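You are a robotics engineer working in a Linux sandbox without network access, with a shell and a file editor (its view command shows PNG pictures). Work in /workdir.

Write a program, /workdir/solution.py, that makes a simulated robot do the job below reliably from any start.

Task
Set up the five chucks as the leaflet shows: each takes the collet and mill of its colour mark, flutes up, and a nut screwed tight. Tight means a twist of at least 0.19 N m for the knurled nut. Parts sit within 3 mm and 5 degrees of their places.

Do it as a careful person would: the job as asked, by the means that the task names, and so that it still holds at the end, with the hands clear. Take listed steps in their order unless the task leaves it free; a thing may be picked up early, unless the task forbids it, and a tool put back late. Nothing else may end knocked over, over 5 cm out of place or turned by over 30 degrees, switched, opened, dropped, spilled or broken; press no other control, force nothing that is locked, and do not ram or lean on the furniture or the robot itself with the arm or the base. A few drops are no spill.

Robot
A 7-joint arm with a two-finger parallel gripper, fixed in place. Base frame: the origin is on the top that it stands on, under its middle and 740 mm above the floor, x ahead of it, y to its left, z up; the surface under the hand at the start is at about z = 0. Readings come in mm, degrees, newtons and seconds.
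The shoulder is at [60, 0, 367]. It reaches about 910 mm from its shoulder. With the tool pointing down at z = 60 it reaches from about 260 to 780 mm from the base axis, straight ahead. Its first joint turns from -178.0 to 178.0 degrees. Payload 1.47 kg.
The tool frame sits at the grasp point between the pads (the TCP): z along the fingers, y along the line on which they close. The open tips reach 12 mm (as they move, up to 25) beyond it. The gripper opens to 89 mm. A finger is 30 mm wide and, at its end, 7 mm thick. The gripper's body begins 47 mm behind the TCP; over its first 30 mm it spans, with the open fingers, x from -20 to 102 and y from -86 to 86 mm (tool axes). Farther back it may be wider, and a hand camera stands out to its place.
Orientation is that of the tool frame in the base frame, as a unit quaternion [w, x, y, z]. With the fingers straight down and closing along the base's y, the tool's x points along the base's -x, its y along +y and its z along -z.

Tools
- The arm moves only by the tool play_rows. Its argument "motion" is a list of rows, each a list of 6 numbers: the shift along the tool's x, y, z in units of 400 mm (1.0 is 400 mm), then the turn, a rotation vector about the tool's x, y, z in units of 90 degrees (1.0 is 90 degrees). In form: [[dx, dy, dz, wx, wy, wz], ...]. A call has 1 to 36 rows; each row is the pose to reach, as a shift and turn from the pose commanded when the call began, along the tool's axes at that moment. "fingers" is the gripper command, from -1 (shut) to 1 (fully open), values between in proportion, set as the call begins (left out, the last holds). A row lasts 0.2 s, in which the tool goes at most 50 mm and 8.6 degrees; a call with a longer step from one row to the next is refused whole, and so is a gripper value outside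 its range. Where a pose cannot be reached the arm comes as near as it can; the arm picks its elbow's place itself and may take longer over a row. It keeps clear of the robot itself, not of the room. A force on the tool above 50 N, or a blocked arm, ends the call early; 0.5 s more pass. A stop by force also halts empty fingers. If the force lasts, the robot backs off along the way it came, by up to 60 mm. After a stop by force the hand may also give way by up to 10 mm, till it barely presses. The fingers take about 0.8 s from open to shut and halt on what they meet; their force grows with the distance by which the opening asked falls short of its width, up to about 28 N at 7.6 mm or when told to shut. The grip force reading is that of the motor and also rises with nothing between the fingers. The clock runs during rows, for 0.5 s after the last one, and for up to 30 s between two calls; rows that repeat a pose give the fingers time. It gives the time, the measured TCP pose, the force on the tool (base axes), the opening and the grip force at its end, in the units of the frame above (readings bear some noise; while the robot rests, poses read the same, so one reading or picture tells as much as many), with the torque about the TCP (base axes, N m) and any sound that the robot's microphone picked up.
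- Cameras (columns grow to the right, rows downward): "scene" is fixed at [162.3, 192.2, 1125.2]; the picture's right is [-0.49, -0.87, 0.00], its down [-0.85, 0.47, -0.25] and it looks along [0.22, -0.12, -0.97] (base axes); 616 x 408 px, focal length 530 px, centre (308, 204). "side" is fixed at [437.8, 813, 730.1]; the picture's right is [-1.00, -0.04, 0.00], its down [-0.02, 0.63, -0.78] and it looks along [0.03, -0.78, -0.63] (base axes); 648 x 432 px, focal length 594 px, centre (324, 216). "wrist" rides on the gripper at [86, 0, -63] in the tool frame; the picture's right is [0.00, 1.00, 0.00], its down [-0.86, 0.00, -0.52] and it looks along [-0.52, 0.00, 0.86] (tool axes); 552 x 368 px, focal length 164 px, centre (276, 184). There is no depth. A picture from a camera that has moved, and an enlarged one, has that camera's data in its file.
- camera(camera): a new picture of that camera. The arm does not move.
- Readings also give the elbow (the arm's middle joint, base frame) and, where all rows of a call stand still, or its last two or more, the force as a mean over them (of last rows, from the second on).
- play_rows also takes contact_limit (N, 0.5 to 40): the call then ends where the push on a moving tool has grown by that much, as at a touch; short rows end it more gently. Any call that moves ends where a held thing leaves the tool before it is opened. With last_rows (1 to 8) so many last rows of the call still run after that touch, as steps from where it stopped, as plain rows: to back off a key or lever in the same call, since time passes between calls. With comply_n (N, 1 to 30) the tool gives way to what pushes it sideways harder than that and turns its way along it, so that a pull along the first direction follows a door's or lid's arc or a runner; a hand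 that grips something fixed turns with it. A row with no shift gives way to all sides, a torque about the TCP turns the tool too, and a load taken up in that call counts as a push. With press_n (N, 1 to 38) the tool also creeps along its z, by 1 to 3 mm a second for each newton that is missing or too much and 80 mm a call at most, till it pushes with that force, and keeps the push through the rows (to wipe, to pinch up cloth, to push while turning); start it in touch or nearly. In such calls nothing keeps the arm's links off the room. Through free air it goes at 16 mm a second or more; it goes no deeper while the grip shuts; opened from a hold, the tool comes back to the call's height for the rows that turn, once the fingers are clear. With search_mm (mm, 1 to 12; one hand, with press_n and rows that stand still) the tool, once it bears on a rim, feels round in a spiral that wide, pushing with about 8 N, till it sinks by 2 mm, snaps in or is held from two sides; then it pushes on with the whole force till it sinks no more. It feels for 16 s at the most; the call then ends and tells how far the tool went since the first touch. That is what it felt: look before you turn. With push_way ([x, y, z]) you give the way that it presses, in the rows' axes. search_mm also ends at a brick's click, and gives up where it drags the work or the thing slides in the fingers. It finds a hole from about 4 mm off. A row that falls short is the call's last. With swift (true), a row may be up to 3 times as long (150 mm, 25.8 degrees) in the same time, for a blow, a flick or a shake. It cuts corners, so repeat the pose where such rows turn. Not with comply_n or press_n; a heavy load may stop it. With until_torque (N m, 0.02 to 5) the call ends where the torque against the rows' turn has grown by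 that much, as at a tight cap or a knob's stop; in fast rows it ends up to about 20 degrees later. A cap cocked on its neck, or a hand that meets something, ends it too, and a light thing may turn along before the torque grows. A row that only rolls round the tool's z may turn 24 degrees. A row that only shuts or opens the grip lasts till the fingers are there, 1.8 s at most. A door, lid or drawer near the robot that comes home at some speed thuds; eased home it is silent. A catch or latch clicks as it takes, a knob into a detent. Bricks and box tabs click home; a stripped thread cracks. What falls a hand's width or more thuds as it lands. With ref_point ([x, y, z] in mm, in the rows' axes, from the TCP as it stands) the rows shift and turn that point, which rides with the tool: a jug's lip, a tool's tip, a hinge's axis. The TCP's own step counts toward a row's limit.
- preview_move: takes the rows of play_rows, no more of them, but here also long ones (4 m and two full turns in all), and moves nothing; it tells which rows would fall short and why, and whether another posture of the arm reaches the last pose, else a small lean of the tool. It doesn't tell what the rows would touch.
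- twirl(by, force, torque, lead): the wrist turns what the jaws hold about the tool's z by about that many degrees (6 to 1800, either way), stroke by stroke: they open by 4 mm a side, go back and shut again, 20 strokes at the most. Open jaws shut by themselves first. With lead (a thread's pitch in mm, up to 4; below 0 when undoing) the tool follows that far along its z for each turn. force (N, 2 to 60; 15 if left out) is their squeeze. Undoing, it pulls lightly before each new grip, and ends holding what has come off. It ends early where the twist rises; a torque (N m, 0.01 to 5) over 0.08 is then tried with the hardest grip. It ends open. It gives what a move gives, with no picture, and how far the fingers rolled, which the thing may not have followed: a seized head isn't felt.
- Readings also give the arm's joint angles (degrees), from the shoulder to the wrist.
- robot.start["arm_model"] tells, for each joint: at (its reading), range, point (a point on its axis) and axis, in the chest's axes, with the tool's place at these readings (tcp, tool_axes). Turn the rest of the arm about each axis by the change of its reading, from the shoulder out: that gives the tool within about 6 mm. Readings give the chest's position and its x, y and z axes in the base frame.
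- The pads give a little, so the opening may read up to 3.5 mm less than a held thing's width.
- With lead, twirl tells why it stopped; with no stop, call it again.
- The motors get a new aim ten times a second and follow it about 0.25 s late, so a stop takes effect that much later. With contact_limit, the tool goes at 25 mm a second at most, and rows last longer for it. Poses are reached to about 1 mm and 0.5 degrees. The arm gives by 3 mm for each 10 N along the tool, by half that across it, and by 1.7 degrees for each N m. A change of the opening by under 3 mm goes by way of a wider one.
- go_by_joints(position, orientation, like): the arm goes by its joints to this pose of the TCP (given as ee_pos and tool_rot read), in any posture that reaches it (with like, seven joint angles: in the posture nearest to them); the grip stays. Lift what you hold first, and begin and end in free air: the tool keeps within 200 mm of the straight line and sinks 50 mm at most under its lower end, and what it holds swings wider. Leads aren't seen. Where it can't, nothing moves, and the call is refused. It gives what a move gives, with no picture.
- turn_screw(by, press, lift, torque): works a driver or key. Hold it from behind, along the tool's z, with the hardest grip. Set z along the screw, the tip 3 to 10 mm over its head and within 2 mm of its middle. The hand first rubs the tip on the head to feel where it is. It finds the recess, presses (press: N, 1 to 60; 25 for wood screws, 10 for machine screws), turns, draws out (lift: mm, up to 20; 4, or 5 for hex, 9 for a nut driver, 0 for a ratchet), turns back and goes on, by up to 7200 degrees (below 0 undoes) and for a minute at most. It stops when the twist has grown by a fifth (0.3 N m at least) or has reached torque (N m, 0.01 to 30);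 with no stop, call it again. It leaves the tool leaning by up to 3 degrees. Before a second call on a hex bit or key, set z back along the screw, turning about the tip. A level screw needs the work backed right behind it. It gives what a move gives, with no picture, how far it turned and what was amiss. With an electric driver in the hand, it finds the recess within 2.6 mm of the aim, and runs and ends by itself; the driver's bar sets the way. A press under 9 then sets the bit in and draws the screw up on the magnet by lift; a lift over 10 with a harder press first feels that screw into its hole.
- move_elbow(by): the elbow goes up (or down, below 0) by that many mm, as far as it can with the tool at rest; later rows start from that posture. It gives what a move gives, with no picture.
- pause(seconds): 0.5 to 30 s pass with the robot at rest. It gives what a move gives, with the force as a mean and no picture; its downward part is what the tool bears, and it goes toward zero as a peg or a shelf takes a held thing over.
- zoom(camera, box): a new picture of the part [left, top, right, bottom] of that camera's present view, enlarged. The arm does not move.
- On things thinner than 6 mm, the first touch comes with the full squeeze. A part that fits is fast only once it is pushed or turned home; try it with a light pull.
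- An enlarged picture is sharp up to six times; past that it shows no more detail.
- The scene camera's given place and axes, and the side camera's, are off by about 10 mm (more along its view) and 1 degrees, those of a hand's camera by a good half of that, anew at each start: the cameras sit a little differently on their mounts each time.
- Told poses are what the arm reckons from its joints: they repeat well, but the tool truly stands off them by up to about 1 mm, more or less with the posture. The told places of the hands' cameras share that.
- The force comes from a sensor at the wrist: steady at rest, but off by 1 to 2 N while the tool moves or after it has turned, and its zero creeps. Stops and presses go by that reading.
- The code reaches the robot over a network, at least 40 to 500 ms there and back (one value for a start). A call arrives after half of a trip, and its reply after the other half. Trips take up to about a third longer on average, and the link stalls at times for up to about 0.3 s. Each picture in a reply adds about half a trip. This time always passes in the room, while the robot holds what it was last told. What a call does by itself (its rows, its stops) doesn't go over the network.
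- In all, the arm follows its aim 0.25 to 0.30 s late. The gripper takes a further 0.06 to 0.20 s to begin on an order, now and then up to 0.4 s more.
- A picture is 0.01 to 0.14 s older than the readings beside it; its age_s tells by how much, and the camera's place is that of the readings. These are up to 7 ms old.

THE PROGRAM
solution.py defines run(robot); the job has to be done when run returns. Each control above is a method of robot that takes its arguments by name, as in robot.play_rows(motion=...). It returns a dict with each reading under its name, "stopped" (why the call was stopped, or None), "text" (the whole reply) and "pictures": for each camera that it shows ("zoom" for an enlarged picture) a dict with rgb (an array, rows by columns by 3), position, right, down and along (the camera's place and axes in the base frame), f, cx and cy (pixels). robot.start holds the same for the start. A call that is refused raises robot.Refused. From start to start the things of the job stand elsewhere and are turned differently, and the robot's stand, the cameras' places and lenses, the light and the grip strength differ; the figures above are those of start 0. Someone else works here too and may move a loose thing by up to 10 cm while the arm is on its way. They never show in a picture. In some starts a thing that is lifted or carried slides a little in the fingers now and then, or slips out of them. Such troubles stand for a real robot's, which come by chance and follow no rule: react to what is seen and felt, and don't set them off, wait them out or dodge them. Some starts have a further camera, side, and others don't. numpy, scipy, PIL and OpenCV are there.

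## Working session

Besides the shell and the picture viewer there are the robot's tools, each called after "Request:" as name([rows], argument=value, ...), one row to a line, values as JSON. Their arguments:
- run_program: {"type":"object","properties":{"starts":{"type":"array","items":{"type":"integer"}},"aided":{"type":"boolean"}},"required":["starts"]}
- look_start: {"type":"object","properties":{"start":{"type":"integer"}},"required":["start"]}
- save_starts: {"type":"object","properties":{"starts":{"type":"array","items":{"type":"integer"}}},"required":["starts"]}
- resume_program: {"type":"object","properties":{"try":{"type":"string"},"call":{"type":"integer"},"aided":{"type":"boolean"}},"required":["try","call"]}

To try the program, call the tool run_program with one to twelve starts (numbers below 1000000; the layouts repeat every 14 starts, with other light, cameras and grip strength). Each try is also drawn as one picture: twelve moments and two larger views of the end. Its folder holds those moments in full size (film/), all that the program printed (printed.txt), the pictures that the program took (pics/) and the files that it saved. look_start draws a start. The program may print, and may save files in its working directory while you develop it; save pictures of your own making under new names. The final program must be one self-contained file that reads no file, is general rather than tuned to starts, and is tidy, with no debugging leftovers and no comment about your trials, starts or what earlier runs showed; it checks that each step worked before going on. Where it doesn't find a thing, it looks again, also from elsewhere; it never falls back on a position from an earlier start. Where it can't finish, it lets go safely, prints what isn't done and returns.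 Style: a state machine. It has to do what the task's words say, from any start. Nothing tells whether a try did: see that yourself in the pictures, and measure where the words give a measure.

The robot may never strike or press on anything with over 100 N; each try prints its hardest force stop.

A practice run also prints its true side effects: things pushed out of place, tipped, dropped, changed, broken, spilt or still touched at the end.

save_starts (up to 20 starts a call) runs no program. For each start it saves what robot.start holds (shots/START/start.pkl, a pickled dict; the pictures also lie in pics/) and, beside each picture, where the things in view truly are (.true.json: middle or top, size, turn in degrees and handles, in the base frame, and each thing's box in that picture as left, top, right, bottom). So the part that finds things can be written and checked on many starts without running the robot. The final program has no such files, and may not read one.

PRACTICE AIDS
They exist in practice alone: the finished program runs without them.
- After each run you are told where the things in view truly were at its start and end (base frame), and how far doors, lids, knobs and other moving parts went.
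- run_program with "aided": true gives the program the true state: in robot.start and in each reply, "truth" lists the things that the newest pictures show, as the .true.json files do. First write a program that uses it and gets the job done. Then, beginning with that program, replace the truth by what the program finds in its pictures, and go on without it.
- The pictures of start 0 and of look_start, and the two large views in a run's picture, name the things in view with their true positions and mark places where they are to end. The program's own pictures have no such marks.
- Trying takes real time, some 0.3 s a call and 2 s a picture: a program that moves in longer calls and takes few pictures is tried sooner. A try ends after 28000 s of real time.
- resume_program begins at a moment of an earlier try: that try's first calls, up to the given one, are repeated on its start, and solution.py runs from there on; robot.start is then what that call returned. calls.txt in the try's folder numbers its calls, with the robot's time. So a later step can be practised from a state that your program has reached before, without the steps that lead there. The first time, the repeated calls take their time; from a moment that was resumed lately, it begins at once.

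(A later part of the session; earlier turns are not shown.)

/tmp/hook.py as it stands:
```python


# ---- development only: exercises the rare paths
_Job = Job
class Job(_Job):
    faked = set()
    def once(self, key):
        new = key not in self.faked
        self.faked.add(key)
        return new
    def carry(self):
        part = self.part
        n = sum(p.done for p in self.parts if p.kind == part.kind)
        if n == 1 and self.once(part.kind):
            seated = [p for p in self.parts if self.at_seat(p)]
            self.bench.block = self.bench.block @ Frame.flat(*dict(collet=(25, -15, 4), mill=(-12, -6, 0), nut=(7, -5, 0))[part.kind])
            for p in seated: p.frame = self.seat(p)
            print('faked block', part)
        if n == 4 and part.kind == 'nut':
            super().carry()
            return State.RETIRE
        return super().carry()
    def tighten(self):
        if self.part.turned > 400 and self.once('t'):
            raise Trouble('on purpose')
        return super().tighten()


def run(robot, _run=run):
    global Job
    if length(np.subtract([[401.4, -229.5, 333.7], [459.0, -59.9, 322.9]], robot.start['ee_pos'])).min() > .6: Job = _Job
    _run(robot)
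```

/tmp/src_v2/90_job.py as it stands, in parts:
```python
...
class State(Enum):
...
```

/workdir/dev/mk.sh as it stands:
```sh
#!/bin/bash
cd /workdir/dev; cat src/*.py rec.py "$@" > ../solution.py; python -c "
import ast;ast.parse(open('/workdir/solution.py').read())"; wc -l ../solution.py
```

Request:
run_program(starts=[300,301,302,303,304,305,306,307,308,309,310,311])

```text
start 300: the program ran to its end; ended at 991 s after 507 calls; force stops 0; side effects: none; picture: runs/033_start300/film.png
truly, at the start (base frame, mm): chuck setting block middle [388.0, 61.0, 46.0], turned -134.0 degrees; red-topped collet middle [617.0, 144.0, 20.0], turned 122.0 degrees; red-banded mill middle [624.0, 337.0, 47.0], turned -135.0 degrees; yellow-topped collet middle [360.0, 256.0, 20.0], turned -47.0 degrees; yellow-banded mill middle [783.0, 179.0, 41.0], turned -135.0 degrees; green-topped collet middle [776.0, 62.0, 20.0], turned -60.0 degrees; green-banded mill middle [704.0, 258.0, 51.0], turned -135.0 degrees; blue-topped collet middle [517.0, 374.0, 20.0], turned 17.0 degrees; blue-banded mill middle [664.0, 298.0, 43.0], turned -135.0 degrees; white-topped collet middle [866.0, 100.0, 20.0], turned 35.0 degrees; white-banded mill middle [743.0, 219.0, 48.0], turned -135.0 degrees; knurled nut middle [364.0, -127.0, 11.0], turned -47.0 degrees; knurled nut middle [107.0, -199.0, 19.0], turned -140.0 degrees; knurled nut middle [187.0, -334.0, 17.0], turned -44.0 degrees; knurled nut middle [369.0, -304.0, 11.0], turned 53.0 degrees; knurled nut middle [250.0, -246.0, 19.0], turned -140.0 degrees
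truly, at the end (base frame, mm): chuck setting block middle [388.0, 61.0, 46.0], turned -134.0 degrees; red-topped collet middle [502.0, 179.0, 82.0], turned 135.0 degrees; red-banded mill middle [502.0, 179.0, 104.0], turned -172.0 degrees; yellow-topped collet middle [445.0, 120.0, 82.0], turned -73.0 degrees; yellow-banded mill middle [445.0, 120.0, 98.0], turned -135.0 degrees; green-topped collet middle [388.0, 61.0, 82.0], turned -74.0 degrees; green-banded mill middle [388.0, 62.0, 108.0], turned -149.0 degrees; blue-topped collet middle [331.0, 2.0, 82.0], turned -24.0 degrees; blue-banded mill middle [331.0, 2.0, 100.0], turned -158.0 degrees; white-topped collet middle [274.0, -57.0, 82.0], turned 144.0 degrees; white-banded mill middle [274.0, -56.0, 105.0], turned -45.0 degrees; knurled nut middle [388.0, 61.0, 92.0], turned 127.0 degrees; knurled nut middle [502.0, 179.0, 92.0], turned 137.0 degrees; knurled nut middle [445.0, 120.0, 92.0], turned -147.0 degrees; knurled nut middle [331.0, 2.0, 92.0], turned -140.0 degrees; knurled nut middle [274.0, -57.0, 92.0], turned 92.0 degrees
approach: the nut of the yellow chuck rests otherwise than was thought
approach: the nut of the yellow chuck is not where it was

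start 301: the program ran to its end; ended at 1266 s after 697 calls; force stops 0; side effects: none; picture: runs/033_start301/film.png
truly, at the start (base frame, mm): chuck setting block middle [400.0, 53.0, 46.0], turned -135.0 degrees; red-topped collet middle [434.0, 334.0, 20.0], turned 102.0 degrees; red-banded mill middle [624.0, 337.0, 47.0], turned -135.0 degrees; yellow-topped collet middle [390.0, 213.0, 20.0], turned -68.0 degrees; yellow-banded mill middle [783.0, 179.0, 41.0], turned -135.0 degrees; green-topped collet middle [467.0, -48.0, 20.0], turned 124.0 degrees; green-banded mill middle [704.0, 258.0, 51.0], turned -135.0 degrees; blue-topped collet middle [597.0, 78.0, 20.0], turned -142.0 degrees; blue-banded mill middle [664.0, 298.0, 43.0], turned -135.0 degrees; white-topped collet middle [827.0, 269.0, 20.0], turned -25.0 degrees; white-banded mill middle [743.0, 219.0, 48.0], turned -135.0 degrees; knurled nut middle [174.0, -113.0, 19.0], turned -135.0 degrees; knurled nut middle [407.0, -321.0, 11.0], turned -128.0 degrees; knurled nut middle [275.0, 100.0, 11.0], turned 77.0 degrees; knurled nut middle [44.0, -297.0, 11.0], turned -121.0 degrees; knurled nut middle [279.0, -305.0, 18.0], turned -131.0 degrees
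truly, at the end (base frame, mm): chuck setting block middle [399.0, 53.0, 46.0], turned -135.0 degrees; red-topped collet middle [516.0, 169.0, 82.0], turned 102.0 degrees; red-banded mill middle [516.0, 170.0, 104.0], turned -150.0 degrees; yellow-topped collet middle [457.0, 111.0, 82.0], turned -79.0 degrees; yellow-banded mill middle [457.0, 111.0, 98.0], turned 120.0 degrees; green-topped collet middle [400.0, 53.0, 82.0], turned 154.0 degrees; green-banded mill middle [400.0, 53.0, 108.0], turned -121.0 degrees; blue-topped collet middle [341.0, -5.0, 82.0], turned -121.0 degrees; blue-banded mill middle [341.0, -5.0, 100.0], turned -165.0 degrees; white-topped collet middle [284.0, -62.0, 82.0], turned 47.0 degrees; white-banded mill middle [284.0, -62.0, 105.0], turned -53.0 degrees; knurled nut middle [283.0, -63.0, 91.0], turned 1.0 degrees; knurled nut middle [457.0, 111.0, 91.0], turned 82.0 degrees; knurled nut middle [515.0, 169.0, 91.0], turned -179.0 degrees; knurled nut middle [399.0, 53.0, 92.0], turned 120.0 degrees; knurled nut middle [341.0, -5.0, 92.0], turned 64.0 degrees
grasp: the fingers did not close on the collet of the yellow chuck
carry: the mill of the red chuck has left the fingers
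carry: a move by the joints ended early (the held thing left the tool; the commanded pose is now the measured one)
nudge: the hand cannot get round the mill of the yellow chuck
approach: the nut of the blue chuck rests otherwise than was thought
carry: the nut of the blue chuck has left the fingers

start 302: the program ran to its end; ended at 1284 s after 737 calls; force stops 0; side effects: none; picture: runs/033_start302/film.png
truly, at the start (base frame, mm): chuck setting block middle [243.0, -340.0, 46.0], turned -85.0 degrees; red-topped collet middle [357.0, -354.0, 20.0], turned -9.0 degrees; red-banded mill middle [193.0, 16.0, 47.0], turned -86.0 degrees; yellow-topped collet middle [112.0, -296.0, 20.0], turned -140.0 degrees; yellow-banded mill middle [417.0, 32.0, 41.0], turned -86.0 degrees; green-topped collet middle [532.0, -70.0, 20.0], turned -21.0 degrees; green-banded mill middle [305.0, 24.0, 51.0], turned -86.0 degrees; blue-topped collet middle [108.0, -148.0, 20.0], turned 32.0 degrees; blue-banded mill middle [249.0, 20.0, 43.0], turned -86.0 degrees; white-topped collet middle [482.0, 115.0, 20.0], turned -32.0 degrees; white-banded mill middle [361.0, 28.0, 48.0], turned -86.0 degrees; knurled nut middle [190.0, -614.0, 19.0], turned -92.0 degrees; knurled nut middle [410.0, -615.0, 16.0], turned 89.0 degrees; knurled nut middle [275.0, -616.0, 19.0], turned -92.0 degrees; knurled nut middle [224.0, -746.0, 16.0], turned 130.0 degrees; knurled nut middle [400.0, -727.0, 16.0], turned 87.0 degrees
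truly, at the end (base frame, mm): chuck setting block middle [243.0, -340.0, 46.0], turned -85.0 degrees; red-topped collet middle [229.0, -176.0, 82.0], turned -56.0 degrees; red-banded mill middle [229.0, -176.0, 104.0], turned -129.0 degrees; yellow-topped collet middle [237.0, -258.0, 82.0], turned 116.0 degrees; yellow-banded mill middle [237.0, -258.0, 98.0], turned 105.0 degrees; green-topped collet middle [243.0, -340.0, 82.0], turned -112.0 degrees; green-banded mill middle [243.0, -340.0, 108.0], turned -105.0 degrees; blue-topped collet middle [250.0, -422.0, 82.0], turned 35.0 degrees; blue-banded mill middle [250.0, -422.0, 100.0], turned -144.0 degrees; white-topped collet middle [257.0, -504.0, 82.0], turned -120.0 degrees; white-banded mill middle [257.0, -504.0, 105.0], turned -139.0 degrees; knurled nut middle [236.0, -258.0, 92.0], turned 60.0 degrees; knurled nut middle [250.0, -422.0, 92.0], turned 138.0 degrees; knurled nut middle [243.0, -340.0, 91.0], turned 44.0 degrees; knurled nut middle [256.0, -503.0, 92.0], turned -99.0 degrees; knurled nut middle [229.0, -176.0, 92.0], turned -120.0 degrees
carry: the collet of the yellow chuck has left the fingers
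carry: a move by the joints ended early (the held thing left the tool; the commanded pose is now the measured one)
grasp: the hand met something on its way to the mill of the yellow chuck
carry: a move by the joints ended early (the held thing left the tool; the commanded pose is now the measured one)
approach: the nut of the blue chuck rests otherwise than was thought
approach: the nut of the white chuck rests otherwise than was thought
approach: the nut of the red chuck rests otherwise than was thought

start 303: the program ran to its end; ended at 1502 s after 913 calls; force stops 0; side effects: none; picture: runs/033_start303/film.png
truly, at the start (base frame, mm): chuck setting block middle [351.0, 28.0, 46.0], turned -136.0 degrees; red-topped collet middle [538.0, 44.0, 20.0], turned 82.0 degrees; red-banded mill middle [589.0, 302.0, 47.0], turned -135.0 degrees; yellow-topped collet middle [473.0, 327.0, 20.0], turned 86.0 degrees; yellow-banded mill middle [747.0, 144.0, 41.0], turned -135.0 degrees; green-topped collet middle [474.0, -21.0, 20.0], turned -48.0 degrees; green-banded mill middle [668.0, 223.0, 51.0], turned -135.0 degrees; blue-topped collet middle [770.0, 13.0, 20.0], turned 59.0 degrees; blue-banded mill middle [629.0, 262.0, 43.0], turned -135.0 degrees; white-topped collet middle [761.0, 225.0, 20.0], turned -23.0 degrees; white-banded mill middle [708.0, 183.0, 48.0], turned -135.0 degrees; knurled nut middle [138.0, -152.0, 19.0], turned -135.0 degrees; knurled nut middle [73.0, -395.0, 11.0], turned 41.0 degrees; knurled nut middle [198.0, -212.0, 19.0], turned -135.0 degrees; knurled nut middle [332.0, -158.0, 11.0], turned -117.0 degrees; knurled nut middle [329.0, -371.0, 11.0], turned -58.0 degrees
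truly, at the end (base frame, mm): chuck setting block middle [351.0, 28.0, 46.0], turned -136.0 degrees; red-topped collet middle [469.0, 142.0, 82.0], turned 77.0 degrees; red-banded mill middle [468.0, 142.0, 104.0], turned -121.0 degrees; yellow-topped collet middle [410.0, 85.0, 82.0], turned 86.0 degrees; yellow-banded mill middle [410.0, 85.0, 98.0], turned -135.0 degrees; green-topped collet middle [351.0, 28.0, 82.0], turned -47.0 degrees; green-banded mill middle [351.0, 28.0, 108.0], turned -152.0 degrees; blue-topped collet middle [292.0, -29.0, 82.0], turned 103.0 degrees; blue-banded mill middle [292.0, -29.0, 100.0], turned -113.0 degrees; white-topped collet middle [232.0, -86.0, 82.0], turned -148.0 degrees; white-banded mill middle [232.0, -86.0, 105.0], turned 67.0 degrees; knurled nut middle [233.0, -86.0, 91.0], turned -59.0 degrees; knurled nut middle [292.0, -29.0, 92.0], turned -54.0 degrees; knurled nut middle [351.0, 28.0, 92.0], turned 83.0 degrees; knurled nut middle [468.0, 142.0, 92.0], turned 61.0 degrees; knurled nut middle [409.0, 85.0, 92.0], turned 177.0 degrees

start 304: the program ran to its end; ended at 973 s after 522 calls; force stops 0; side effects: none; picture: runs/033_start304/film.png
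truly, at the start (base frame, mm): chuck setting block middle [344.0, 36.0, 46.0], turned -122.0 degrees; red-topped collet middle [770.0, 8.0, 20.0], turned -67.0 degrees; red-banded mill middle [589.0, 302.0, 47.0], turned -135.0 degrees; yellow-topped collet middle [532.0, 245.0, 25.0], turned -135.0 degrees; yellow-banded mill middle [747.0, 144.0, 41.0], turned -135.0 degrees; green-topped collet middle [572.0, 206.0, 25.0], turned -135.0 degrees; green-banded mill middle [668.0, 223.0, 51.0], turned -135.0 degrees; blue-topped collet middle [790.0, 234.0, 20.0], turned 143.0 degrees; blue-banded mill middle [629.0, 262.0, 43.0], turned -135.0 degrees; white-topped collet middle [507.0, 314.0, 20.0], turned -11.0 degrees; white-banded mill middle [708.0, 183.0, 48.0], turned -135.0 degrees; knurled nut middle [110.0, -167.0, 19.0], turned -130.0 degrees; knurled nut middle [92.0, -255.0, 19.0], turned -130.0 degrees; knurled nut middle [198.0, -287.0, 19.0], turned 31.0 degrees; knurled nut middle [132.0, -408.0, 11.0], turned -17.0 degrees; knurled nut middle [302.0, -386.0, 11.0], turned 58.0 degrees
truly, at the end (base frame, mm): chuck setting block middle [344.0, 36.0, 46.0], turned -122.0 degrees; red-topped collet middle [429.0, 176.0, 82.0], turned 53.0 degrees; red-banded mill middle [429.0, 175.0, 104.0], turned -128.0 degrees; yellow-topped collet middle [387.0, 106.0, 82.0], turned -99.0 degrees; yellow-banded mill middle [387.0, 106.0, 98.0], turned -127.0 degrees; green-topped collet middle [343.0, 36.0, 82.0], turned -168.0 degrees; green-banded mill middle [343.0, 36.0, 108.0], turned -138.0 degrees; blue-topped collet middle [301.0, -33.0, 82.0], turned 21.0 degrees; blue-banded mill middle [301.0, -33.0, 100.0], turned -135.0 degrees; white-topped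 collet middle [258.0, -103.0, 82.0], turned 61.0 degrees; white-banded mill middle [258.0, -103.0, 105.0], turned -128.0 degrees; knurled nut middle [257.0, -103.0, 92.0], turned 77.0 degrees; knurled nut middle [430.0, 176.0, 92.0], turned 121.0 degrees; knurled nut middle [300.0, -34.0, 92.0], turned -137.0 degrees; knurled nut middle [387.0, 106.0, 92.0], turned -171.0 degrees; knurled nut middle [344.0, 36.0, 91.0], turned -134.0 degrees

start 305: the program ran to its end; ended at 2283 s after 1063 calls; force stops 1, the hardest at 50 N; side effects: none; picture: runs/033_start305/film.png
truly, at the start (base frame, mm): chuck setting block middle [337.0, 21.0, 46.0], turned -132.0 degrees; red-topped collet middle [529.0, 61.0, 20.0], turned 149.0 degrees; red-banded mill middle [589.0, 302.0, 47.0], turned -135.0 degrees; yellow-topped collet middle [789.0, 255.0, 20.0], turned -156.0 degrees; yellow-banded mill middle [747.0, 144.0, 41.0], turned -135.0 degrees; green-topped collet middle [414.0, -59.0, 20.0], turned 52.0 degrees; green-banded mill middle [668.0, 223.0, 51.0], turned -135.0 degrees; blue-topped collet middle [324.0, 196.0, 20.0], turned 75.0 degrees; blue-banded mill middle [629.0, 262.0, 43.0], turned -135.0 degrees; white-topped collet middle [415.0, 285.0, 20.0], turned -153.0 degrees; white-banded mill middle [708.0, 183.0, 48.0], turned -135.0 degrees; knurled nut middle [138.0, -152.0, 19.0], turned -135.0 degrees; knurled nut middle [353.0, -381.0, 11.0], turned 17.0 degrees; knurled nut middle [361.0, -140.0, 11.0], turned 75.0 degrees; knurled nut middle [205.0, -451.0, 11.0], turned -1.0 degrees; knurled nut middle [219.0, -302.0, 19.0], turned 167.0 degrees
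truly, at the end (base frame, mm): chuck setting block middle [337.0, 21.0, 46.0], turned -132.0 degrees; red-topped collet middle [446.0, 143.0, 82.0], turned 168.0 degrees; red-banded mill middle [446.0, 143.0, 104.0], turned -164.0 degrees; yellow-topped collet middle [392.0, 82.0, 82.0], turned 143.0 degrees; yellow-banded mill middle [392.0, 82.0, 98.0], turned -96.0 degrees; green-topped collet middle [337.0, 21.0, 82.0], turned 47.0 degrees; green-banded mill middle [337.0, 21.0, 108.0], turned -150.0 degrees; blue-topped collet middle [282.0, -40.0, 82.0], turned 138.0 degrees; blue-banded mill middle [282.0, -40.0, 100.0], turned -143.0 degrees; white-topped collet middle [401.0, 218.0, 20.0], turned 124.0 degrees; white-banded mill middle [707.0, 183.0, 48.0], turned -135.0 degrees; knurled nut middle [138.0, -152.0, 19.0], turned -135.0 degrees; knurled nut middle [392.0, 82.0, 92.0], turned 93.0 degrees; knurled nut middle [337.0, 21.0, 92.0], turned -148.0 degrees; knurled nut middle [446.0, 144.0, 92.0], turned -112.0 degrees; knurled nut middle [283.0, -40.0, 92.0], turned -25.0 degrees
carry: the collet of the white chuck has left the fingers
approach: the collet of the white chuck is not where it was
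approach: the mill of the blue chuck rests otherwise than was thought
approach: the mill of the green chuck rests otherwise than was thought
not done: the collet of the white chuck
not done: the mill of the white chuck
not done: the nut of the white chuck

start 306: the program ran to its end; ended at 915 s after 503 calls; force stops 0; side effects: none; picture: runs/033_start306/film.png
truly, at the start (base frame, mm): chuck setting block middle [399.0, 71.0, 46.0], turned -137.0 degrees; red-topped collet middle [828.0, 16.0, 20.0], turned -176.0 degrees; red-banded mill middle [621.0, 351.0, 47.0], turned -133.0 degrees; yellow-topped collet middle [597.0, 119.0, 20.0], turned -18.0 degrees; yellow-banded mill middle [785.0, 199.0, 41.0], turned -133.0 degrees; green-topped collet middle [325.0, 156.0, 20.0], turned 10.0 degrees; green-banded mill middle [703.0, 275.0, 51.0], turned -133.0 degrees; blue-topped collet middle [785.0, 54.0, 20.0], turned -142.0 degrees; blue-banded mill middle [662.0, 313.0, 43.0], turned -133.0 degrees; white-topped collet middle [551.0, 389.0, 20.0], turned 63.0 degrees; white-banded mill middle [744.0, 237.0, 48.0], turned -133.0 degrees; knurled nut middle [218.0, 72.0, 11.0], turned 101.0 degrees; knurled nut middle [131.0, -213.0, 19.0], turned -122.0 degrees; knurled nut middle [355.0, -135.0, 11.0], turned 48.0 degrees; knurled nut middle [386.0, -348.0, 11.0], turned 122.0 degrees; knurled nut middle [258.0, -418.0, 11.0], turned -91.0 degrees
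truly, at the end (base frame, mm): chuck setting block middle [399.0, 71.0, 46.0], turned -137.0 degrees; red-topped collet middle [520.0, 182.0, 82.0], turned -109.0 degrees; red-banded mill middle [521.0, 182.0, 104.0], turned -148.0 degrees; yellow-topped collet middle [460.0, 126.0, 82.0], turned 17.0 degrees; yellow-banded mill middle [460.0, 126.0, 98.0], turned -155.0 degrees; green-topped collet middle [400.0, 71.0, 82.0], turned 10.0 degrees; green-banded mill middle [400.0, 71.0, 108.0], turned -141.0 degrees; blue-topped collet middle [340.0, 15.0, 82.0], turned 20.0 degrees; blue-banded mill middle [340.0, 15.0, 100.0], turned -144.0 degrees; white-topped collet middle [279.0, -40.0, 82.0], turned 130.0 degrees; white-banded mill middle [278.0, -40.0, 105.0], turned -35.0 degrees; knurled nut middle [460.0, 127.0, 92.0], turned -177.0 degrees; knurled nut middle [520.0, 182.0, 92.0], turned 148.0 degrees; knurled nut middle [279.0, -40.0, 91.0], turned 176.0 degrees; knurled nut middle [339.0, 15.0, 91.0], turned -39.0 degrees; knurled nut middle [399.0, 71.0, 92.0], turned 117.0 degrees

start 307: the program ran to its end; ended at 1059 s after 555 calls; force stops 0; side effects: none; picture: runs/033_start307/film.png
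truly, at the start (base frame, mm): chuck setting block middle [370.0, -195.0, 46.0], turned 180.0 degrees; red-topped collet middle [528.0, -313.0, 20.0], turned 20.0 degrees; red-banded mill middle [730.0, -153.0, 47.0], turned 180.0 degrees; yellow-topped collet middle [476.0, -22.0, 20.0], turned -118.0 degrees; yellow-banded mill middle [730.0, -377.0, 41.0], turned 180.0 degrees; green-topped collet middle [295.0, -297.0, 20.0], turned -105.0 degrees; green-banded mill middle [730.0, -265.0, 51.0], turned 180.0 degrees; blue-topped collet middle [724.0, 32.0, 20.0], turned 48.0 degrees; blue-banded mill middle [730.0, -209.0, 43.0], turned 180.0 degrees; white-topped collet middle [650.0, -540.0, 20.0], turned 133.0 degrees; white-banded mill middle [730.0, -321.0, 48.0], turned 180.0 degrees; knurled nut middle [98.0, -175.0, 19.0], turned 176.0 degrees; knurled nut middle [15.0, -212.0, 19.0], turned 176.0 degrees; knurled nut middle [92.0, -260.0, 19.0], turned 176.0 degrees; knurled nut middle [-130.0, -306.0, 11.0], turned -165.0 degrees; knurled nut middle [23.0, -384.0, 17.0], turned -156.0 degrees
truly, at the end (base frame, mm): chuck setting block middle [370.0, -195.0, 46.0], turned 180.0 degrees; red-topped collet middle [534.0, -196.0, 82.0], turned 27.0 degrees; red-banded mill middle [534.0, -195.0, 104.0], turned 159.0 degrees; yellow-topped collet middle [452.0, -195.0, 82.0], turned -142.0 degrees; yellow-banded mill middle [453.0, -195.0, 98.0], turned -168.0 degrees; green-topped collet middle [370.0, -195.0, 82.0], turned -75.0 degrees; green-banded mill middle [370.0, -195.0, 108.0], turned 156.0 degrees; blue-topped collet middle [288.0, -196.0, 82.0], turned -2.0 degrees; blue-banded mill middle [288.0, -196.0, 100.0], turned -173.0 degrees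; white-topped collet middle [206.0, -195.0, 82.0], turned 60.0 degrees; white-banded mill middle [205.0, -195.0, 105.0], turned 30.0 degrees; knurled nut middle [206.0, -195.0, 92.0], turned -41.0 degrees; knurled nut middle [452.0, -195.0, 92.0], turned -6.0 degrees; knurled nut middle [288.0, -195.0, 91.0], turned 9.0 degrees; knurled nut middle [534.0, -195.0, 92.0], turned 68.0 degrees; knurled nut middle [370.0, -195.0, 92.0], turned 26.0 degrees
approach: the nut of the green chuck rests otherwise than was thought

start 308: the program ran to its end; ended at 889 s after 509 calls; force stops 0; side effects: none; picture: runs/033_start308/film.png
truly, at the start (base frame, mm): chuck setting block middle [373.0, 6.0, 46.0], turned -133.0 degrees; red-topped collet middle [571.0, 28.0, 20.0], turned 145.0 degrees; red-banded mill middle [589.0, 302.0, 47.0], turned -135.0 degrees; yellow-topped collet middle [457.0, 303.0, 20.0], turned 76.0 degrees; yellow-banded mill middle [747.0, 144.0, 41.0], turned -135.0 degrees; green-topped collet middle [794.0, 211.0, 20.0], turned -36.0 degrees; green-banded mill middle [668.0, 223.0, 51.0], turned -135.0 degrees; blue-topped collet middle [790.0, -38.0, 20.0], turned -59.0 degrees; blue-banded mill middle [629.0, 262.0, 43.0], turned -135.0 degrees; white-topped collet middle [612.0, 166.0, 25.0], turned -135.0 degrees; white-banded mill middle [708.0, 183.0, 48.0], turned -135.0 degrees; knurled nut middle [168.0, 32.0, 11.0], turned -116.0 degrees; knurled nut middle [109.0, -218.0, 19.0], turned -135.0 degrees; knurled nut middle [195.0, -190.0, 19.0], turned -135.0 degrees; knurled nut middle [110.0, -354.0, 11.0], turned 79.0 degrees; knurled nut middle [377.0, -386.0, 11.0], turned -98.0 degrees
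truly, at the end (base frame, mm): chuck setting block middle [373.0, 6.0, 46.0], turned -133.0 degrees; red-topped collet middle [486.0, 126.0, 82.0], turned 141.0 degrees; red-banded mill middle [486.0, 125.0, 104.0], turned -158.0 degrees; yellow-topped collet middle [429.0, 66.0, 82.0], turned 96.0 degrees; yellow-banded mill middle [430.0, 66.0, 98.0], turned -172.0 degrees; green-topped collet middle [374.0, 6.0, 82.0], turned 46.0 degrees; green-banded mill middle [374.0, 6.0, 108.0], turned -150.0 degrees; blue-topped collet middle [318.0, -54.0, 82.0], turned 167.0 degrees; blue-banded mill middle [318.0, -54.0, 100.0], turned 168.0 degrees; white-topped collet middle [262.0, -114.0, 82.0], turned -152.0 degrees; white-banded mill middle [262.0, -114.0, 105.0], turned -150.0 degrees; knurled nut middle [485.0, 126.0, 92.0], turned -18.0 degrees; knurled nut middle [317.0, -54.0, 92.0], turned 64.0 degrees; knurled nut middle [261.0, -114.0, 92.0], turned 4.0 degrees; knurled nut middle [373.0, 6.0, 92.0], turned -42.0 degrees; knurled nut middle [429.0, 66.0, 92.0], turned 153.0 degrees

start 309: the program ran to its end; ended at 1051 s after 595 calls; force stops 0; side effects: none; picture: runs/033_start309/film.png
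truly, at the start (base frame, mm): chuck setting block middle [359.0, -2.0, 46.0], turned -136.0 degrees; red-topped collet middle [519.0, 6.0, 20.0], turned 179.0 degrees; red-banded mill middle [589.0, 302.0, 47.0], turned -135.0 degrees; yellow-topped collet middle [578.0, 65.0, 20.0], turned -160.0 degrees; yellow-banded mill middle [747.0, 144.0, 41.0], turned -135.0 degrees; green-topped collet middle [291.0, 75.0, 20.0], turned 166.0 degrees; green-banded mill middle [668.0, 223.0, 51.0], turned -135.0 degrees; blue-topped collet middle [831.0, 108.0, 20.0], turned 60.0 degrees; blue-banded mill middle [629.0, 262.0, 43.0], turned -135.0 degrees; white-topped collet middle [414.0, 292.0, 20.0], turned 83.0 degrees; white-banded mill middle [708.0, 183.0, 48.0], turned -135.0 degrees; knurled nut middle [138.0, -152.0, 19.0], turned -135.0 degrees; knurled nut middle [111.0, -239.0, 19.0], turned -135.0 degrees; knurled nut middle [305.0, -278.0, 16.0], turned 45.0 degrees; knurled nut middle [48.0, -369.0, 11.0], turned 54.0 degrees; knurled nut middle [363.0, -396.0, 11.0], turned 116.0 degrees
truly, at the end (base frame, mm): chuck setting block middle [359.0, -2.0, 46.0], turned -136.0 degrees; red-topped collet middle [477.0, 113.0, 82.0], turned -174.0 degrees; red-banded mill middle [477.0, 113.0, 104.0], turned -143.0 degrees; yellow-topped collet middle [418.0, 55.0, 82.0], turned -169.0 degrees; yellow-banded mill middle [418.0, 55.0, 98.0], turned -157.0 degrees; green-topped collet middle [359.0, -1.0, 82.0], turned 112.0 degrees; green-banded mill middle [360.0, -2.0, 108.0], turned -157.0 degrees; blue-topped collet middle [301.0, -60.0, 82.0], turned 165.0 degrees; blue-banded mill middle [302.0, -60.0, 100.0], turned 142.0 degrees; white-topped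 collet middle [242.0, -116.0, 82.0], turned -55.0 degrees; white-banded mill middle [242.0, -116.0, 105.0], turned -52.0 degrees; knurled nut middle [242.0, -117.0, 91.0], turned -91.0 degrees; knurled nut middle [301.0, -59.0, 92.0], turned 64.0 degrees; knurled nut middle [359.0, -2.0, 92.0], turned -60.0 degrees; knurled nut middle [418.0, 55.0, 92.0], turned -93.0 degrees; knurled nut middle [477.0, 113.0, 92.0], turned -50.0 degrees
approach: the nut of the green chuck rests otherwise than was thought
grasp: the hand met something on its way to the nut of the blue chuck

start 310: the program ran to its end; ended at 943 s after 490 calls; force stops 0; side effects: none; picture: runs/033_start310/film.png
truly, at the start (base frame, mm): chuck setting block middle [370.0, -245.0, 46.0], turned 180.0 degrees; red-topped collet middle [501.0, -361.0, 20.0], turned 147.0 degrees; red-banded mill middle [716.0, -217.0, 47.0], turned -173.0 degrees; yellow-topped collet middle [430.0, -351.0, 20.0], turned -168.0 degrees; yellow-banded mill middle [745.0, -439.0, 41.0], turned -173.0 degrees; green-topped collet middle [507.0, -78.0, 20.0], turned -119.0 degrees; green-banded mill middle [731.0, -328.0, 51.0], turned -173.0 degrees; blue-topped collet middle [514.0, -139.0, 20.0], turned -168.0 degrees; blue-banded mill middle [724.0, -272.0, 43.0], turned -173.0 degrees; white-topped collet middle [731.0, -81.0, 20.0], turned -127.0 degrees; white-banded mill middle [738.0, -383.0, 48.0], turned -173.0 degrees; knurled nut middle [266.0, -112.0, 11.0], turned 71.0 degrees; knurled nut middle [10.0, -248.0, 19.0], turned 180.0 degrees; knurled nut middle [109.0, -247.0, 19.0], turned 166.0 degrees; knurled nut middle [-102.0, -290.0, 11.0], turned -79.0 degrees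; knurled nut middle [87.0, -429.0, 15.0], turned -157.0 degrees
truly, at the end (base frame, mm): chuck setting block middle [370.0, -245.0, 46.0], turned 180.0 degrees; red-topped collet middle [534.0, -246.0, 82.0], turned 146.0 degrees; red-banded mill middle [535.0, -246.0, 104.0], turned 179.0 degrees; yellow-topped collet middle [452.0, -245.0, 82.0], turned -171.0 degrees; yellow-banded mill middle [452.0, -245.0, 98.0], turned -179.0 degrees; green-topped collet middle [370.0, -245.0, 82.0], turned -131.0 degrees; green-banded mill middle [370.0, -245.0, 108.0], turned -180.0 degrees; blue-topped collet middle [288.0, -245.0, 82.0], turned 157.0 degrees; blue-banded mill middle [288.0, -245.0, 100.0], turned -150.0 degrees; white-topped collet middle [206.0, -245.0, 82.0], turned -156.0 degrees; white-banded mill middle [207.0, -245.0, 105.0], turned -112.0 degrees; knurled nut middle [370.0, -245.0, 92.0], turned 149.0 degrees; knurled nut middle [534.0, -245.0, 92.0], turned -4.0 degrees; knurled nut middle [206.0, -245.0, 92.0], turned -83.0 degrees; knurled nut middle [452.0, -245.0, 92.0], turned 169.0 degrees; knurled nut middle [288.0, -245.0, 92.0], turned 154.0 degrees

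start 311: the program ran to its end; ended at 1082 s after 520 calls; force stops 1, the hardest at 50 N; side effects: none; picture: runs/033_start311/film.png
truly, at the start (base frame, mm): chuck setting block middle [298.0, 133.0, 46.0], turned -51.0 degrees; red-topped collet middle [777.0, 188.0, 20.0], turned -73.0 degrees; red-banded mill middle [571.0, 304.0, 47.0], turned -132.0 degrees; yellow-topped collet middle [365.0, 297.0, 20.0], turned -103.0 degrees; yellow-banded mill middle [738.0, 154.0, 41.0], turned -132.0 degrees; green-topped collet middle [500.0, 124.0, 20.0], turned -10.0 degrees; green-banded mill middle [654.0, 229.0, 51.0], turned -132.0 degrees; blue-topped collet middle [817.0, -52.0, 20.0], turned -102.0 degrees; blue-banded mill middle [613.0, 267.0, 43.0], turned -132.0 degrees; white-topped collet middle [803.0, 34.0, 20.0], turned -107.0 degrees; white-banded mill middle [696.0, 192.0, 48.0], turned -132.0 degrees; knurled nut middle [176.0, -18.0, 11.0], turned -103.0 degrees; knurled nut middle [189.0, -350.0, 19.0], turned -77.0 degrees; knurled nut middle [200.0, -205.0, 19.0], turned -137.0 degrees; knurled nut middle [265.0, -84.0, 11.0], turned -11.0 degrees; knurled nut middle [313.0, -190.0, 11.0], turned -65.0 degrees
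truly, at the end (base frame, mm): chuck setting block middle [298.0, 133.0, 46.0], turned -51.0 degrees; red-topped collet middle [196.0, 262.0, 82.0], turned -140.0 degrees; red-banded mill middle [196.0, 262.0, 104.0], turned -80.0 degrees; yellow-topped collet middle [248.0, 197.0, 82.0], turned -82.0 degrees; yellow-banded mill middle [248.0, 197.0, 98.0], turned -102.0 degrees; green-topped collet middle [299.0, 133.0, 82.0], turned 9.0 degrees; green-banded mill middle [299.0, 132.0, 108.0], turned -132.0 degrees; blue-topped collet middle [350.0, 69.0, 82.0], turned 139.0 degrees; blue-banded mill middle [350.0, 68.0, 100.0], turned -139.0 degrees; white-topped collet middle [400.0, 4.0, 82.0], turned -79.0 degrees; white-banded mill middle [400.0, 4.0, 105.0], turned -176.0 degrees; knurled nut middle [247.0, 197.0, 91.0], turned 146.0 degrees; knurled nut middle [400.0, 4.0, 92.0], turned 148.0 degrees; knurled nut middle [349.0, 69.0, 92.0], turned 67.0 degrees; knurled nut middle [196.0, 261.0, 92.0], turned 88.0 degrees; knurled nut middle [298.0, 133.0, 92.0], turned 67.0 degrees
```

```bash
cd /workdir/runs; ls 033_start305 | head; ls 033_start305/pics | wc -l; head -5 033_start305/calls.txt | cut -c1-250; for s in 305 311; do echo == $s; grep -n -i "force\|stopp" 033_start$s/calls.txt | cut -c1-260 | head -5; done; cat 033_start305/printed.txt; cat /workdir/dev/near.py
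```

```text
calls.txt
film
film.png
pics
printed.txt
solution.py
660
1 1.3 s play_rows
2 5.0 s go_by_joints
3 5.1 s camera
4 5.2 s zoom
5 5.4 s zoom
== 305
== 311
carry: the collet of the white chuck has left the fingers
approach: the collet of the white chuck is not where it was
approach: the mill of the blue chuck rests otherwise than was thought
approach: the mill of the green chuck rests otherwise than was thought
not done: the collet of the white chuck
not done: the mill of the white chuck
not done: the nut of the white chuck
# near.py RUN x y z first last : crops of the pictures that have the point in frame
import sys,glob,cv2,numpy as np,os,json
run=sys.argv[1]; P=np.array(list(map(float,sys.argv[2:5]))); a,b=map(int,sys.argv[5:7]); N=int(sys.argv[7]) if len(sys.argv)>7 else 30
out=[]
for f in sorted(glob.glob(f'/workdir/runs/{run}/pics/*_zoom.json'),key=lambda f:int(os.path.basename(f).split('_')[0])):
    k=int(os.path.basename(f).split('_')[0])
    if not a<=k<=b: continue
    j=json.load(open(f)); d=P-j['position']; z=d@j['along']
    u=np.array([j['cx']+j['f']*(d@j['right'])/z,j['cy']+j['f']*(d@j['down'])/z])
    im=cv2.imread(f[:-4]+'png'); H,W=im.shape[:2]
    if z<=0 or not(5<u[0]<W-5 and 5<u[1]<H-5): continue
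    h=80*j['f']/np.linalg.norm(d); K=110/h
    t=cv2.warpAffine(im,np.array([[K,0,110-K*u[0]],[0,K,110-K*u[1]]]),(220,220),flags=cv2.INTER_CUBIC)
    cv2.drawMarker(t,(110,110),(0,0,255),0,5); cv2.putText(t,str(k),(2,14),0,.5,(0,255,255),1); out.append(t)
print(len(out)); out=out[:N]
while len(out)%6: out.append(0*out[0])
cv2.imwrite('/workdir/view/a.png',np.vstack([np.hstack(out[i:i+6]) for i in range(0,len(out),6)]))
```

View /workdir/runs/033_start305/film.png

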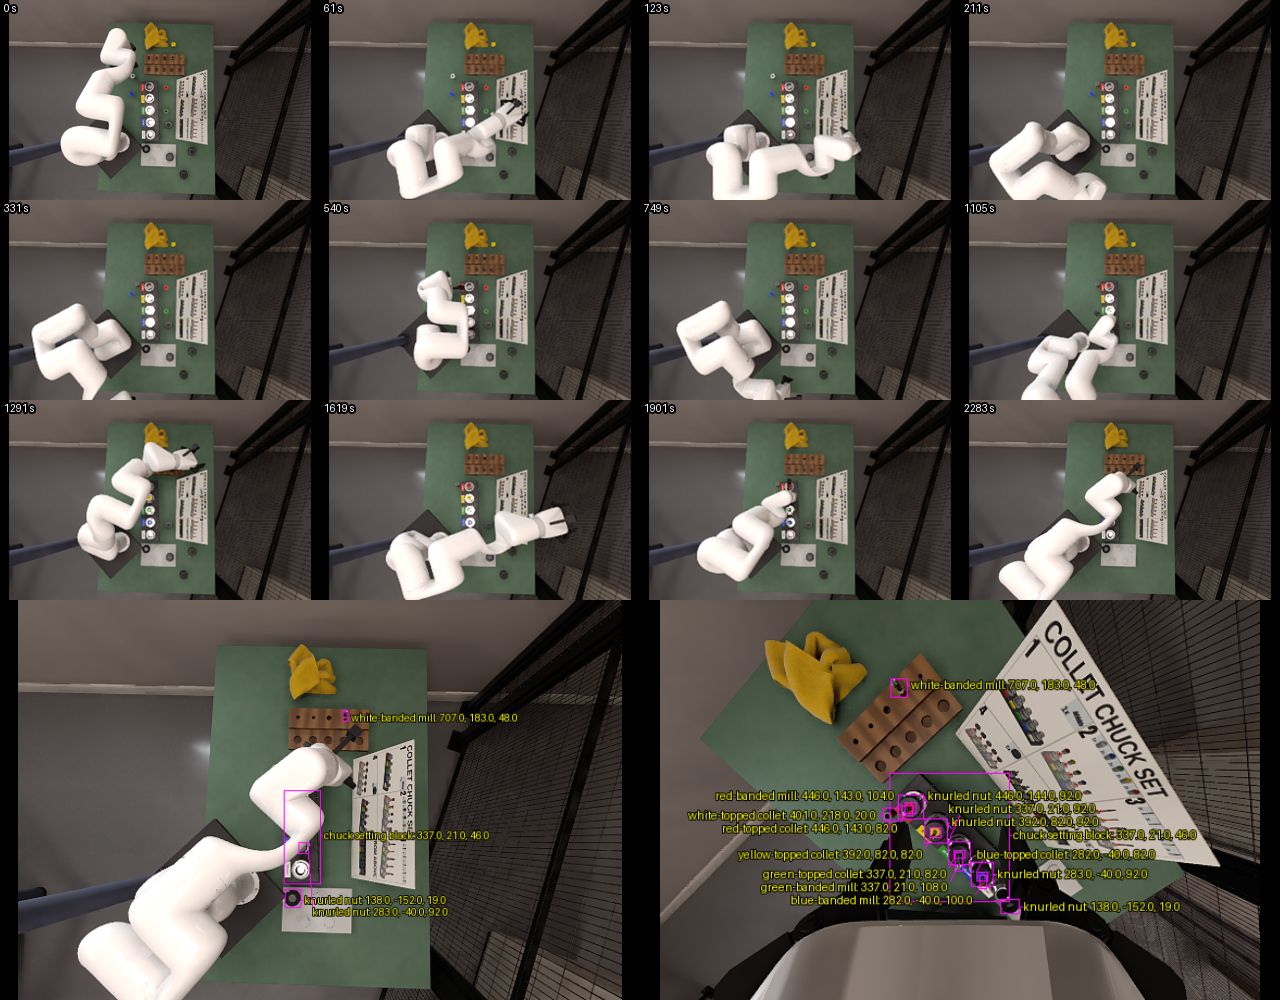

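```bash
cd /workdir/dev; python near.py 033_start305 401 218 20 0 330 36; ls ../runs/033_start305/pics | head -8; cat ../runs/033_start305/pics/$(ls ../runs/033_start305/pics | grep json | sed -n 30p); cat hook.py | head -40; cat rec.py
```

```text
38
000_scene.json
000_scene.png
000_side.json
000_side.png
000_wrist.json
000_wrist.png
004_wrist.json
004_wrist.png
{"position": [159.7, -202.7, 218.2], "right": [-0.5698, -0.811, -0.1327], "down": [-0.7784, 0.4808, 0.4036], "along": [-0.2636, 0.3332, -0.9052], "f": 670.3, "cx": 290.3, "cy": 327.1, "age_s": 0.034}

# ---- development only: lets parts fall to practise the recovery
DROP = dict(collet=.25, mill=.45, nut=.4)
_Job = Job
class Job(_Job):
    def __init__(self, robot):
        super().__init__(robot)
        self.rng = np.random.default_rng(int(np.asarray(robot.start['pictures']['wrist']['rgb']).sum()))
        self.doomed = {part for part in self.parts if self.rng.random() < DROP[part.kind]}
    def bring(self, plan):
        if self.part in self.doomed and plan.path is not None:
            self.doomed.remove(self.part)
            arm = self.arm
            space = Space(self.things(), self.bench.walls() + self.bench.headroom(), hand_spheres(arm.opening, self.part.spheres(self.held)), self.bench.toll)
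            stops = Router(space, arm.q, plan.posture).find()
            qs = np.concatenate([np.linspace(a, b, 30) for a, b in zip(stops, stops[1:])])
            k = int(np.clip(self.rng.uniform(-.3, 1.3), 0, 1) * (len(qs) - 1))
            if k: self.go(qs[k])
            way = unit(tool_at(qs[min(k + 1, len(qs) - 1)]).p - tool_at(qs[k]).p)
            if k == len(qs) - 1: arm.move(plan.path[1].moved(self.rng.normal(0, 5, 3)))
            note('drop', str(self.part), arm.tool.p, k / len(qs))
            arm.line(arm.aim.moved(way * 50), step=17, opening=2 * self.part.radius + 20)
            arm.rest(); arm.rest()
            arm.grip(0)
            raise Trouble(f"the {self.part} has left the fingers (on purpose)")
        super().bring(plan)


# ---- development only: recorder
import pickle as _pickle, time as _time, traceback as _tb
_run = run
LOG = []
class _Rec:
    def __init__(s, robot):
        s._r = robot; s.start = robot.start; s.Refused = robot.Refused
        s._add('start', {}, robot.start)
    def _add(s, name, kw, r):
        d = {k: v for k, v in r.items() if k != 'pictures'}
        d['pictures'] = {c: {k: v for k, v in p.items() if k != 'rgb'} for c, p in r.get('pictures', {}).items()}
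        d['text'] = '\n'.join(l for l in d.get('text', '').split('\n') if not l.startswith('truth'))
        LOG.append(dict(name=name, kw=kw, reply=d, wall=_time.time(), cpu=_time.process_time(), mb=__import__('resource').getrusage(0).ru_maxrss // 1024,
                        stack=[f.name for f in _tb.extract_stack()[-9:-2]]))
    def __getattr__(s, name):
        def f(**kw):
            try: r = getattr(s._r, name)(**kw)
            except s._r.Refused as e:
                s._add(name, kw, dict(refused=str(e))); raise
            s._add(name, kw, r); return r
        return f
def _plain(x):
    if isinstance(x, Frame): return dict(F=(x.p, x.R))
    if isinstance(x, (tuple, list)): return [_plain(y) for y in x]
    return x
def run(robot):
    np.set_printoptions(precision=1, suppress=True, linewidth=170)
    try: _run(_Rec(robot))
    finally:
        _pickle.dump(dict(log=LOG, notes=_plain(NOTES)), open('log.pkl', 'wb'))
        print('calls', len(LOG), 'wall', round(LOG[-1]['wall'] - LOG[0]['wall']), 'cpu', round(LOG[-1]['cpu'] - LOG[0]['cpu']), 'MB', LOG[-1]['mb'])
```

View /workdir/view/a.png

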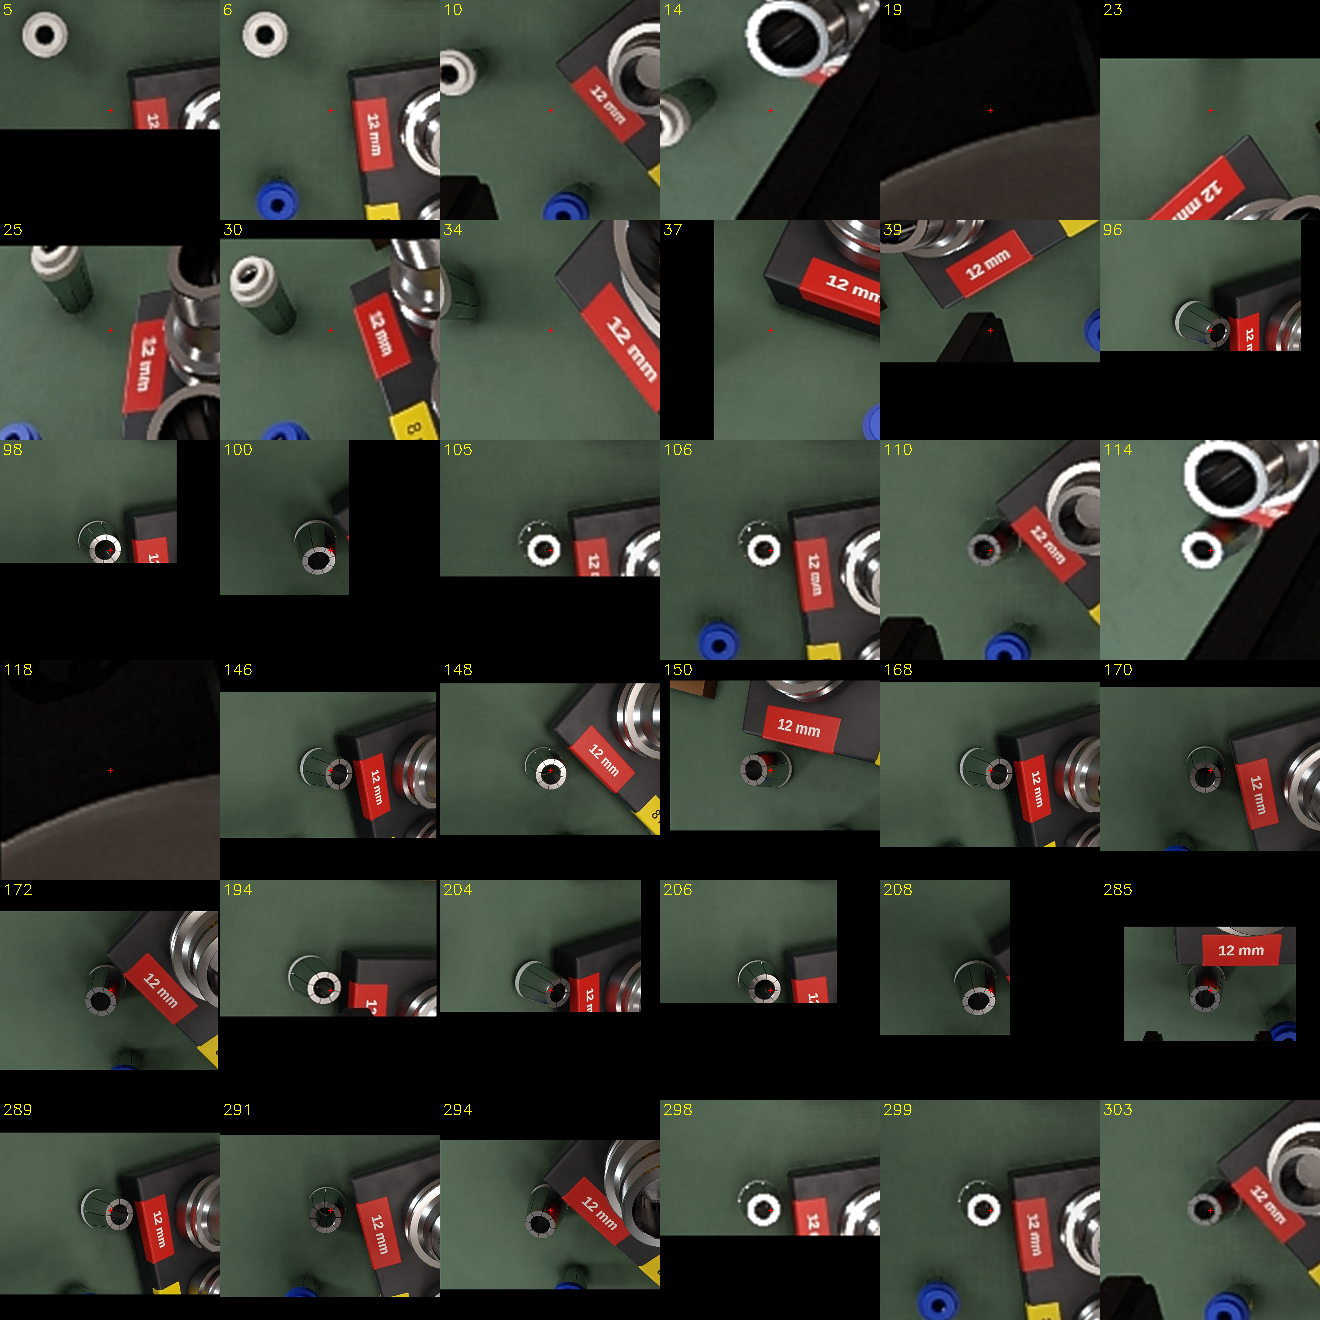

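```bash
cd /workdir/runs; sed -n 85,108p 033_start305/calls.txt | tr '\n' ';'; echo; python - <<'E'
L=[l.split() for l in open('/workdir/runs/033_start311/calls.txt')]
t=0; out=[]
for l in L:
    d=float(l[1])-t; t=float(l[1]); n=l[3]
    if n=='go_by_joints' and out and not out[-1].startswith(('J','\n')): out.append('\n%s'%l[0])
    out.append({'go_by_joints':'J','play_rows':'','zoom':'z','camera':'c','pause':'P'}[n]+('%.1f'%d if n in('play_rows','pause') else '')+' '.join(l[4:]))
print(' '.join(out))
E
cat > /workdir/dev/hook6.py <<'E'


# ---- development only: only the white collet, which is sought at a given place
_Job = Job
class Job(_Job):
    def search(self):
        for part in self.parts:
            if part.colour == 'white' and part.kind == 'collet' and part.last is None:
                part.last, part.failures = np.array([401., 218., 30.]), 1
        return super().search()
    def choose(self):
        for part in self.parts:
            if part.colour != 'white' or part.kind != 'collet': part.done = True
            elif part.frame is None or part.failures > 4: return State.RETIRE
        return super().choose()
E
cd /workdir/dev; ./mk.sh hook6.py
```

```text
85 173.2 s camera;86 173.3 s zoom;87 173.5 s zoom;88 175.2 s go_by_joints;89 175.3 s camera;90 175.4 s zoom;91 175.6 s zoom;92 177.1 s go_by_joints;93 177.2 s camera;94 177.3 s zoom;95 177.5 s zoom;96 179.9 s go_by_joints;97 180.0 s camera;98 180.1 s zoom;99 180.2 s zoom;100 186.9 s go_by_joints;101 188.9 s go_by_joints;102 188.9 s zoom;103 191.9 s go_by_joints;104 192.0 s zoom;105 194.5 s go_by_joints;106 196.4 s go_by_joints;107 196.5 s zoom;108 199.5 s go_by_joints;
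1.2 
2 J J c z z 
7 J c z z 
11 J c z z 
15 J c z z 
19 J z 
21 J z 
23 J z 
25 J z 
27 J z 
29 J z 
31 J J z 
34 J z 
36 J J z 
39 J J z 
42 J J J z 
46 J J J z 
50 J J J J z 32.0 
56 J J z 1.5 3.4 1.8 2.1 1.4 1.6 z 
66 J z z 1.5 2.4 2.4 1.9 1.6 z 2.3 
76 J z 1.5 3.4 1.8 1.6 2.0 1.8 z 
85 J J z z 1.5 2.5 2.4 1.3 1.6 z 3.1 
96 J z 2.6 3.3 2.8 1.6 1.3 1.8 z 
105 J J z z 1.9 2.2 2.5 1.3 1.7 z 3.5 
116 J J z 2.5 3.4 1.8 1.6 1.4 1.7 z 
126 J J J J z z 1.4 2.5 2.3 1.4 1.7 z 6.8 
139 J J z 1.6 3.4 1.7 1.6 1.4 1.8 z 
149 J J J z z 1.7 2.2 2.5 1.6 1.6 z 2.2 
161 J z 2.3 3.5 2.3 1.6 1.4 1.7 z 
170 J J z z 1.6 3.9 2.5 1.9 2.0 1.6 
180 J z 1.5 3.4 2.3 2.0 1.4 1.6 z 
189 J J z z 1.5 4.0 2.5 1.4 2.0 1.9 
199 J z 1.6 3.4 2.3 1.6 1.5 1.8 z 
208 J J z z 1.5 4.0 2.5 1.8 2.2 1.5 
218 J z 1.5 3.4 2.3 1.6 1.5 1.7 z 
227 J J z z 1.8 4.1 2.4 1.4 1.9 1.7 
237 J z 1.5 3.4 2.2 1.9 1.6 1.7 z 
246 J J J z z 1.6 4.0 2.4 2.0 1.9 4.8 
257 J J z 1.9 3.4 1.5 2.2 1.4 1.6 z 
267 J J J z z 1.3 4.4 2.2 1.9 1.3 2.2 3.3 1.4 3.2 1.2 2.1 3.4 1.7 3.2 1.2 2.1 3.2 2.0 3.2 1.1 2.2 3.2 2.0 3.1 1.2 2.6 1.3 3.9 1.2 1.9 1.8 4.2 
304 J J z 1.9 3.4 1.5 2.2 1.2 1.6 z 
314 J J J z z 2.2 4.3 2.1 1.6 1.2 2.1 3.2 1.6 3.1 1.2 2.2 3.2 1.3 3.2 1.2 2.2 3.1 1.7 3.1 1.2 2.1 3.3 1.9 3.4 1.2 2.2 1.4 3.7 1.2 1.2 1.2 1.4 1.8 5.9 
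353 J J z 2.8 3.5 1.4 2.2 1.2 1.8 z 
363 J J z z 1.4 4.4 2.2 1.6 1.3 2.1 3.1 1.8 3.2 1.2 2.2 3.2 2.4 3.2 1.2 2.2 3.2 2.0 3.2 1.3 2.1 3.2 1.8 3.3 1.2 2.1 1.4 4.0 1.2 1.2 1.2 1.8 1.7 4.3 
401 J J z 2.1 3.4 1.4 2.2 1.4 1.7 z 
411 J J J J J z z 1.4 4.4 2.1 1.4 1.2 2.1 3.3 1.4 3.2 1.2 2.2 3.2 1.3 3.2 1.2 2.1 3.3 1.9 3.1 1.2 2.2 3.2 1.4 3.3 1.2 2.1 1.4 4.5 1.2 1.2 1.2 1.2 1.7 1.8 10.7 
453 J J J z 2.0 3.4 1.6 2.1 1.2 1.6 
463 J J 1.2 2.9 1.7 1.6 1.6 4.1 
471 J J z 2.1 3.4 1.5 2.3 1.2 1.7 z 
481 J J J z z 1.5 4.3 2.2 2.0 1.1 2.2 3.2 1.6 3.2 1.2 2.1 3.2 1.6 3.3 1.2 2.1 3.3 1.6 3.3 1.1 2.1 3.2 2.0 3.3 1.2 2.1 1.4 4.7 1.2 1.6 1.8 
517 J
2587 ../solution.py
```

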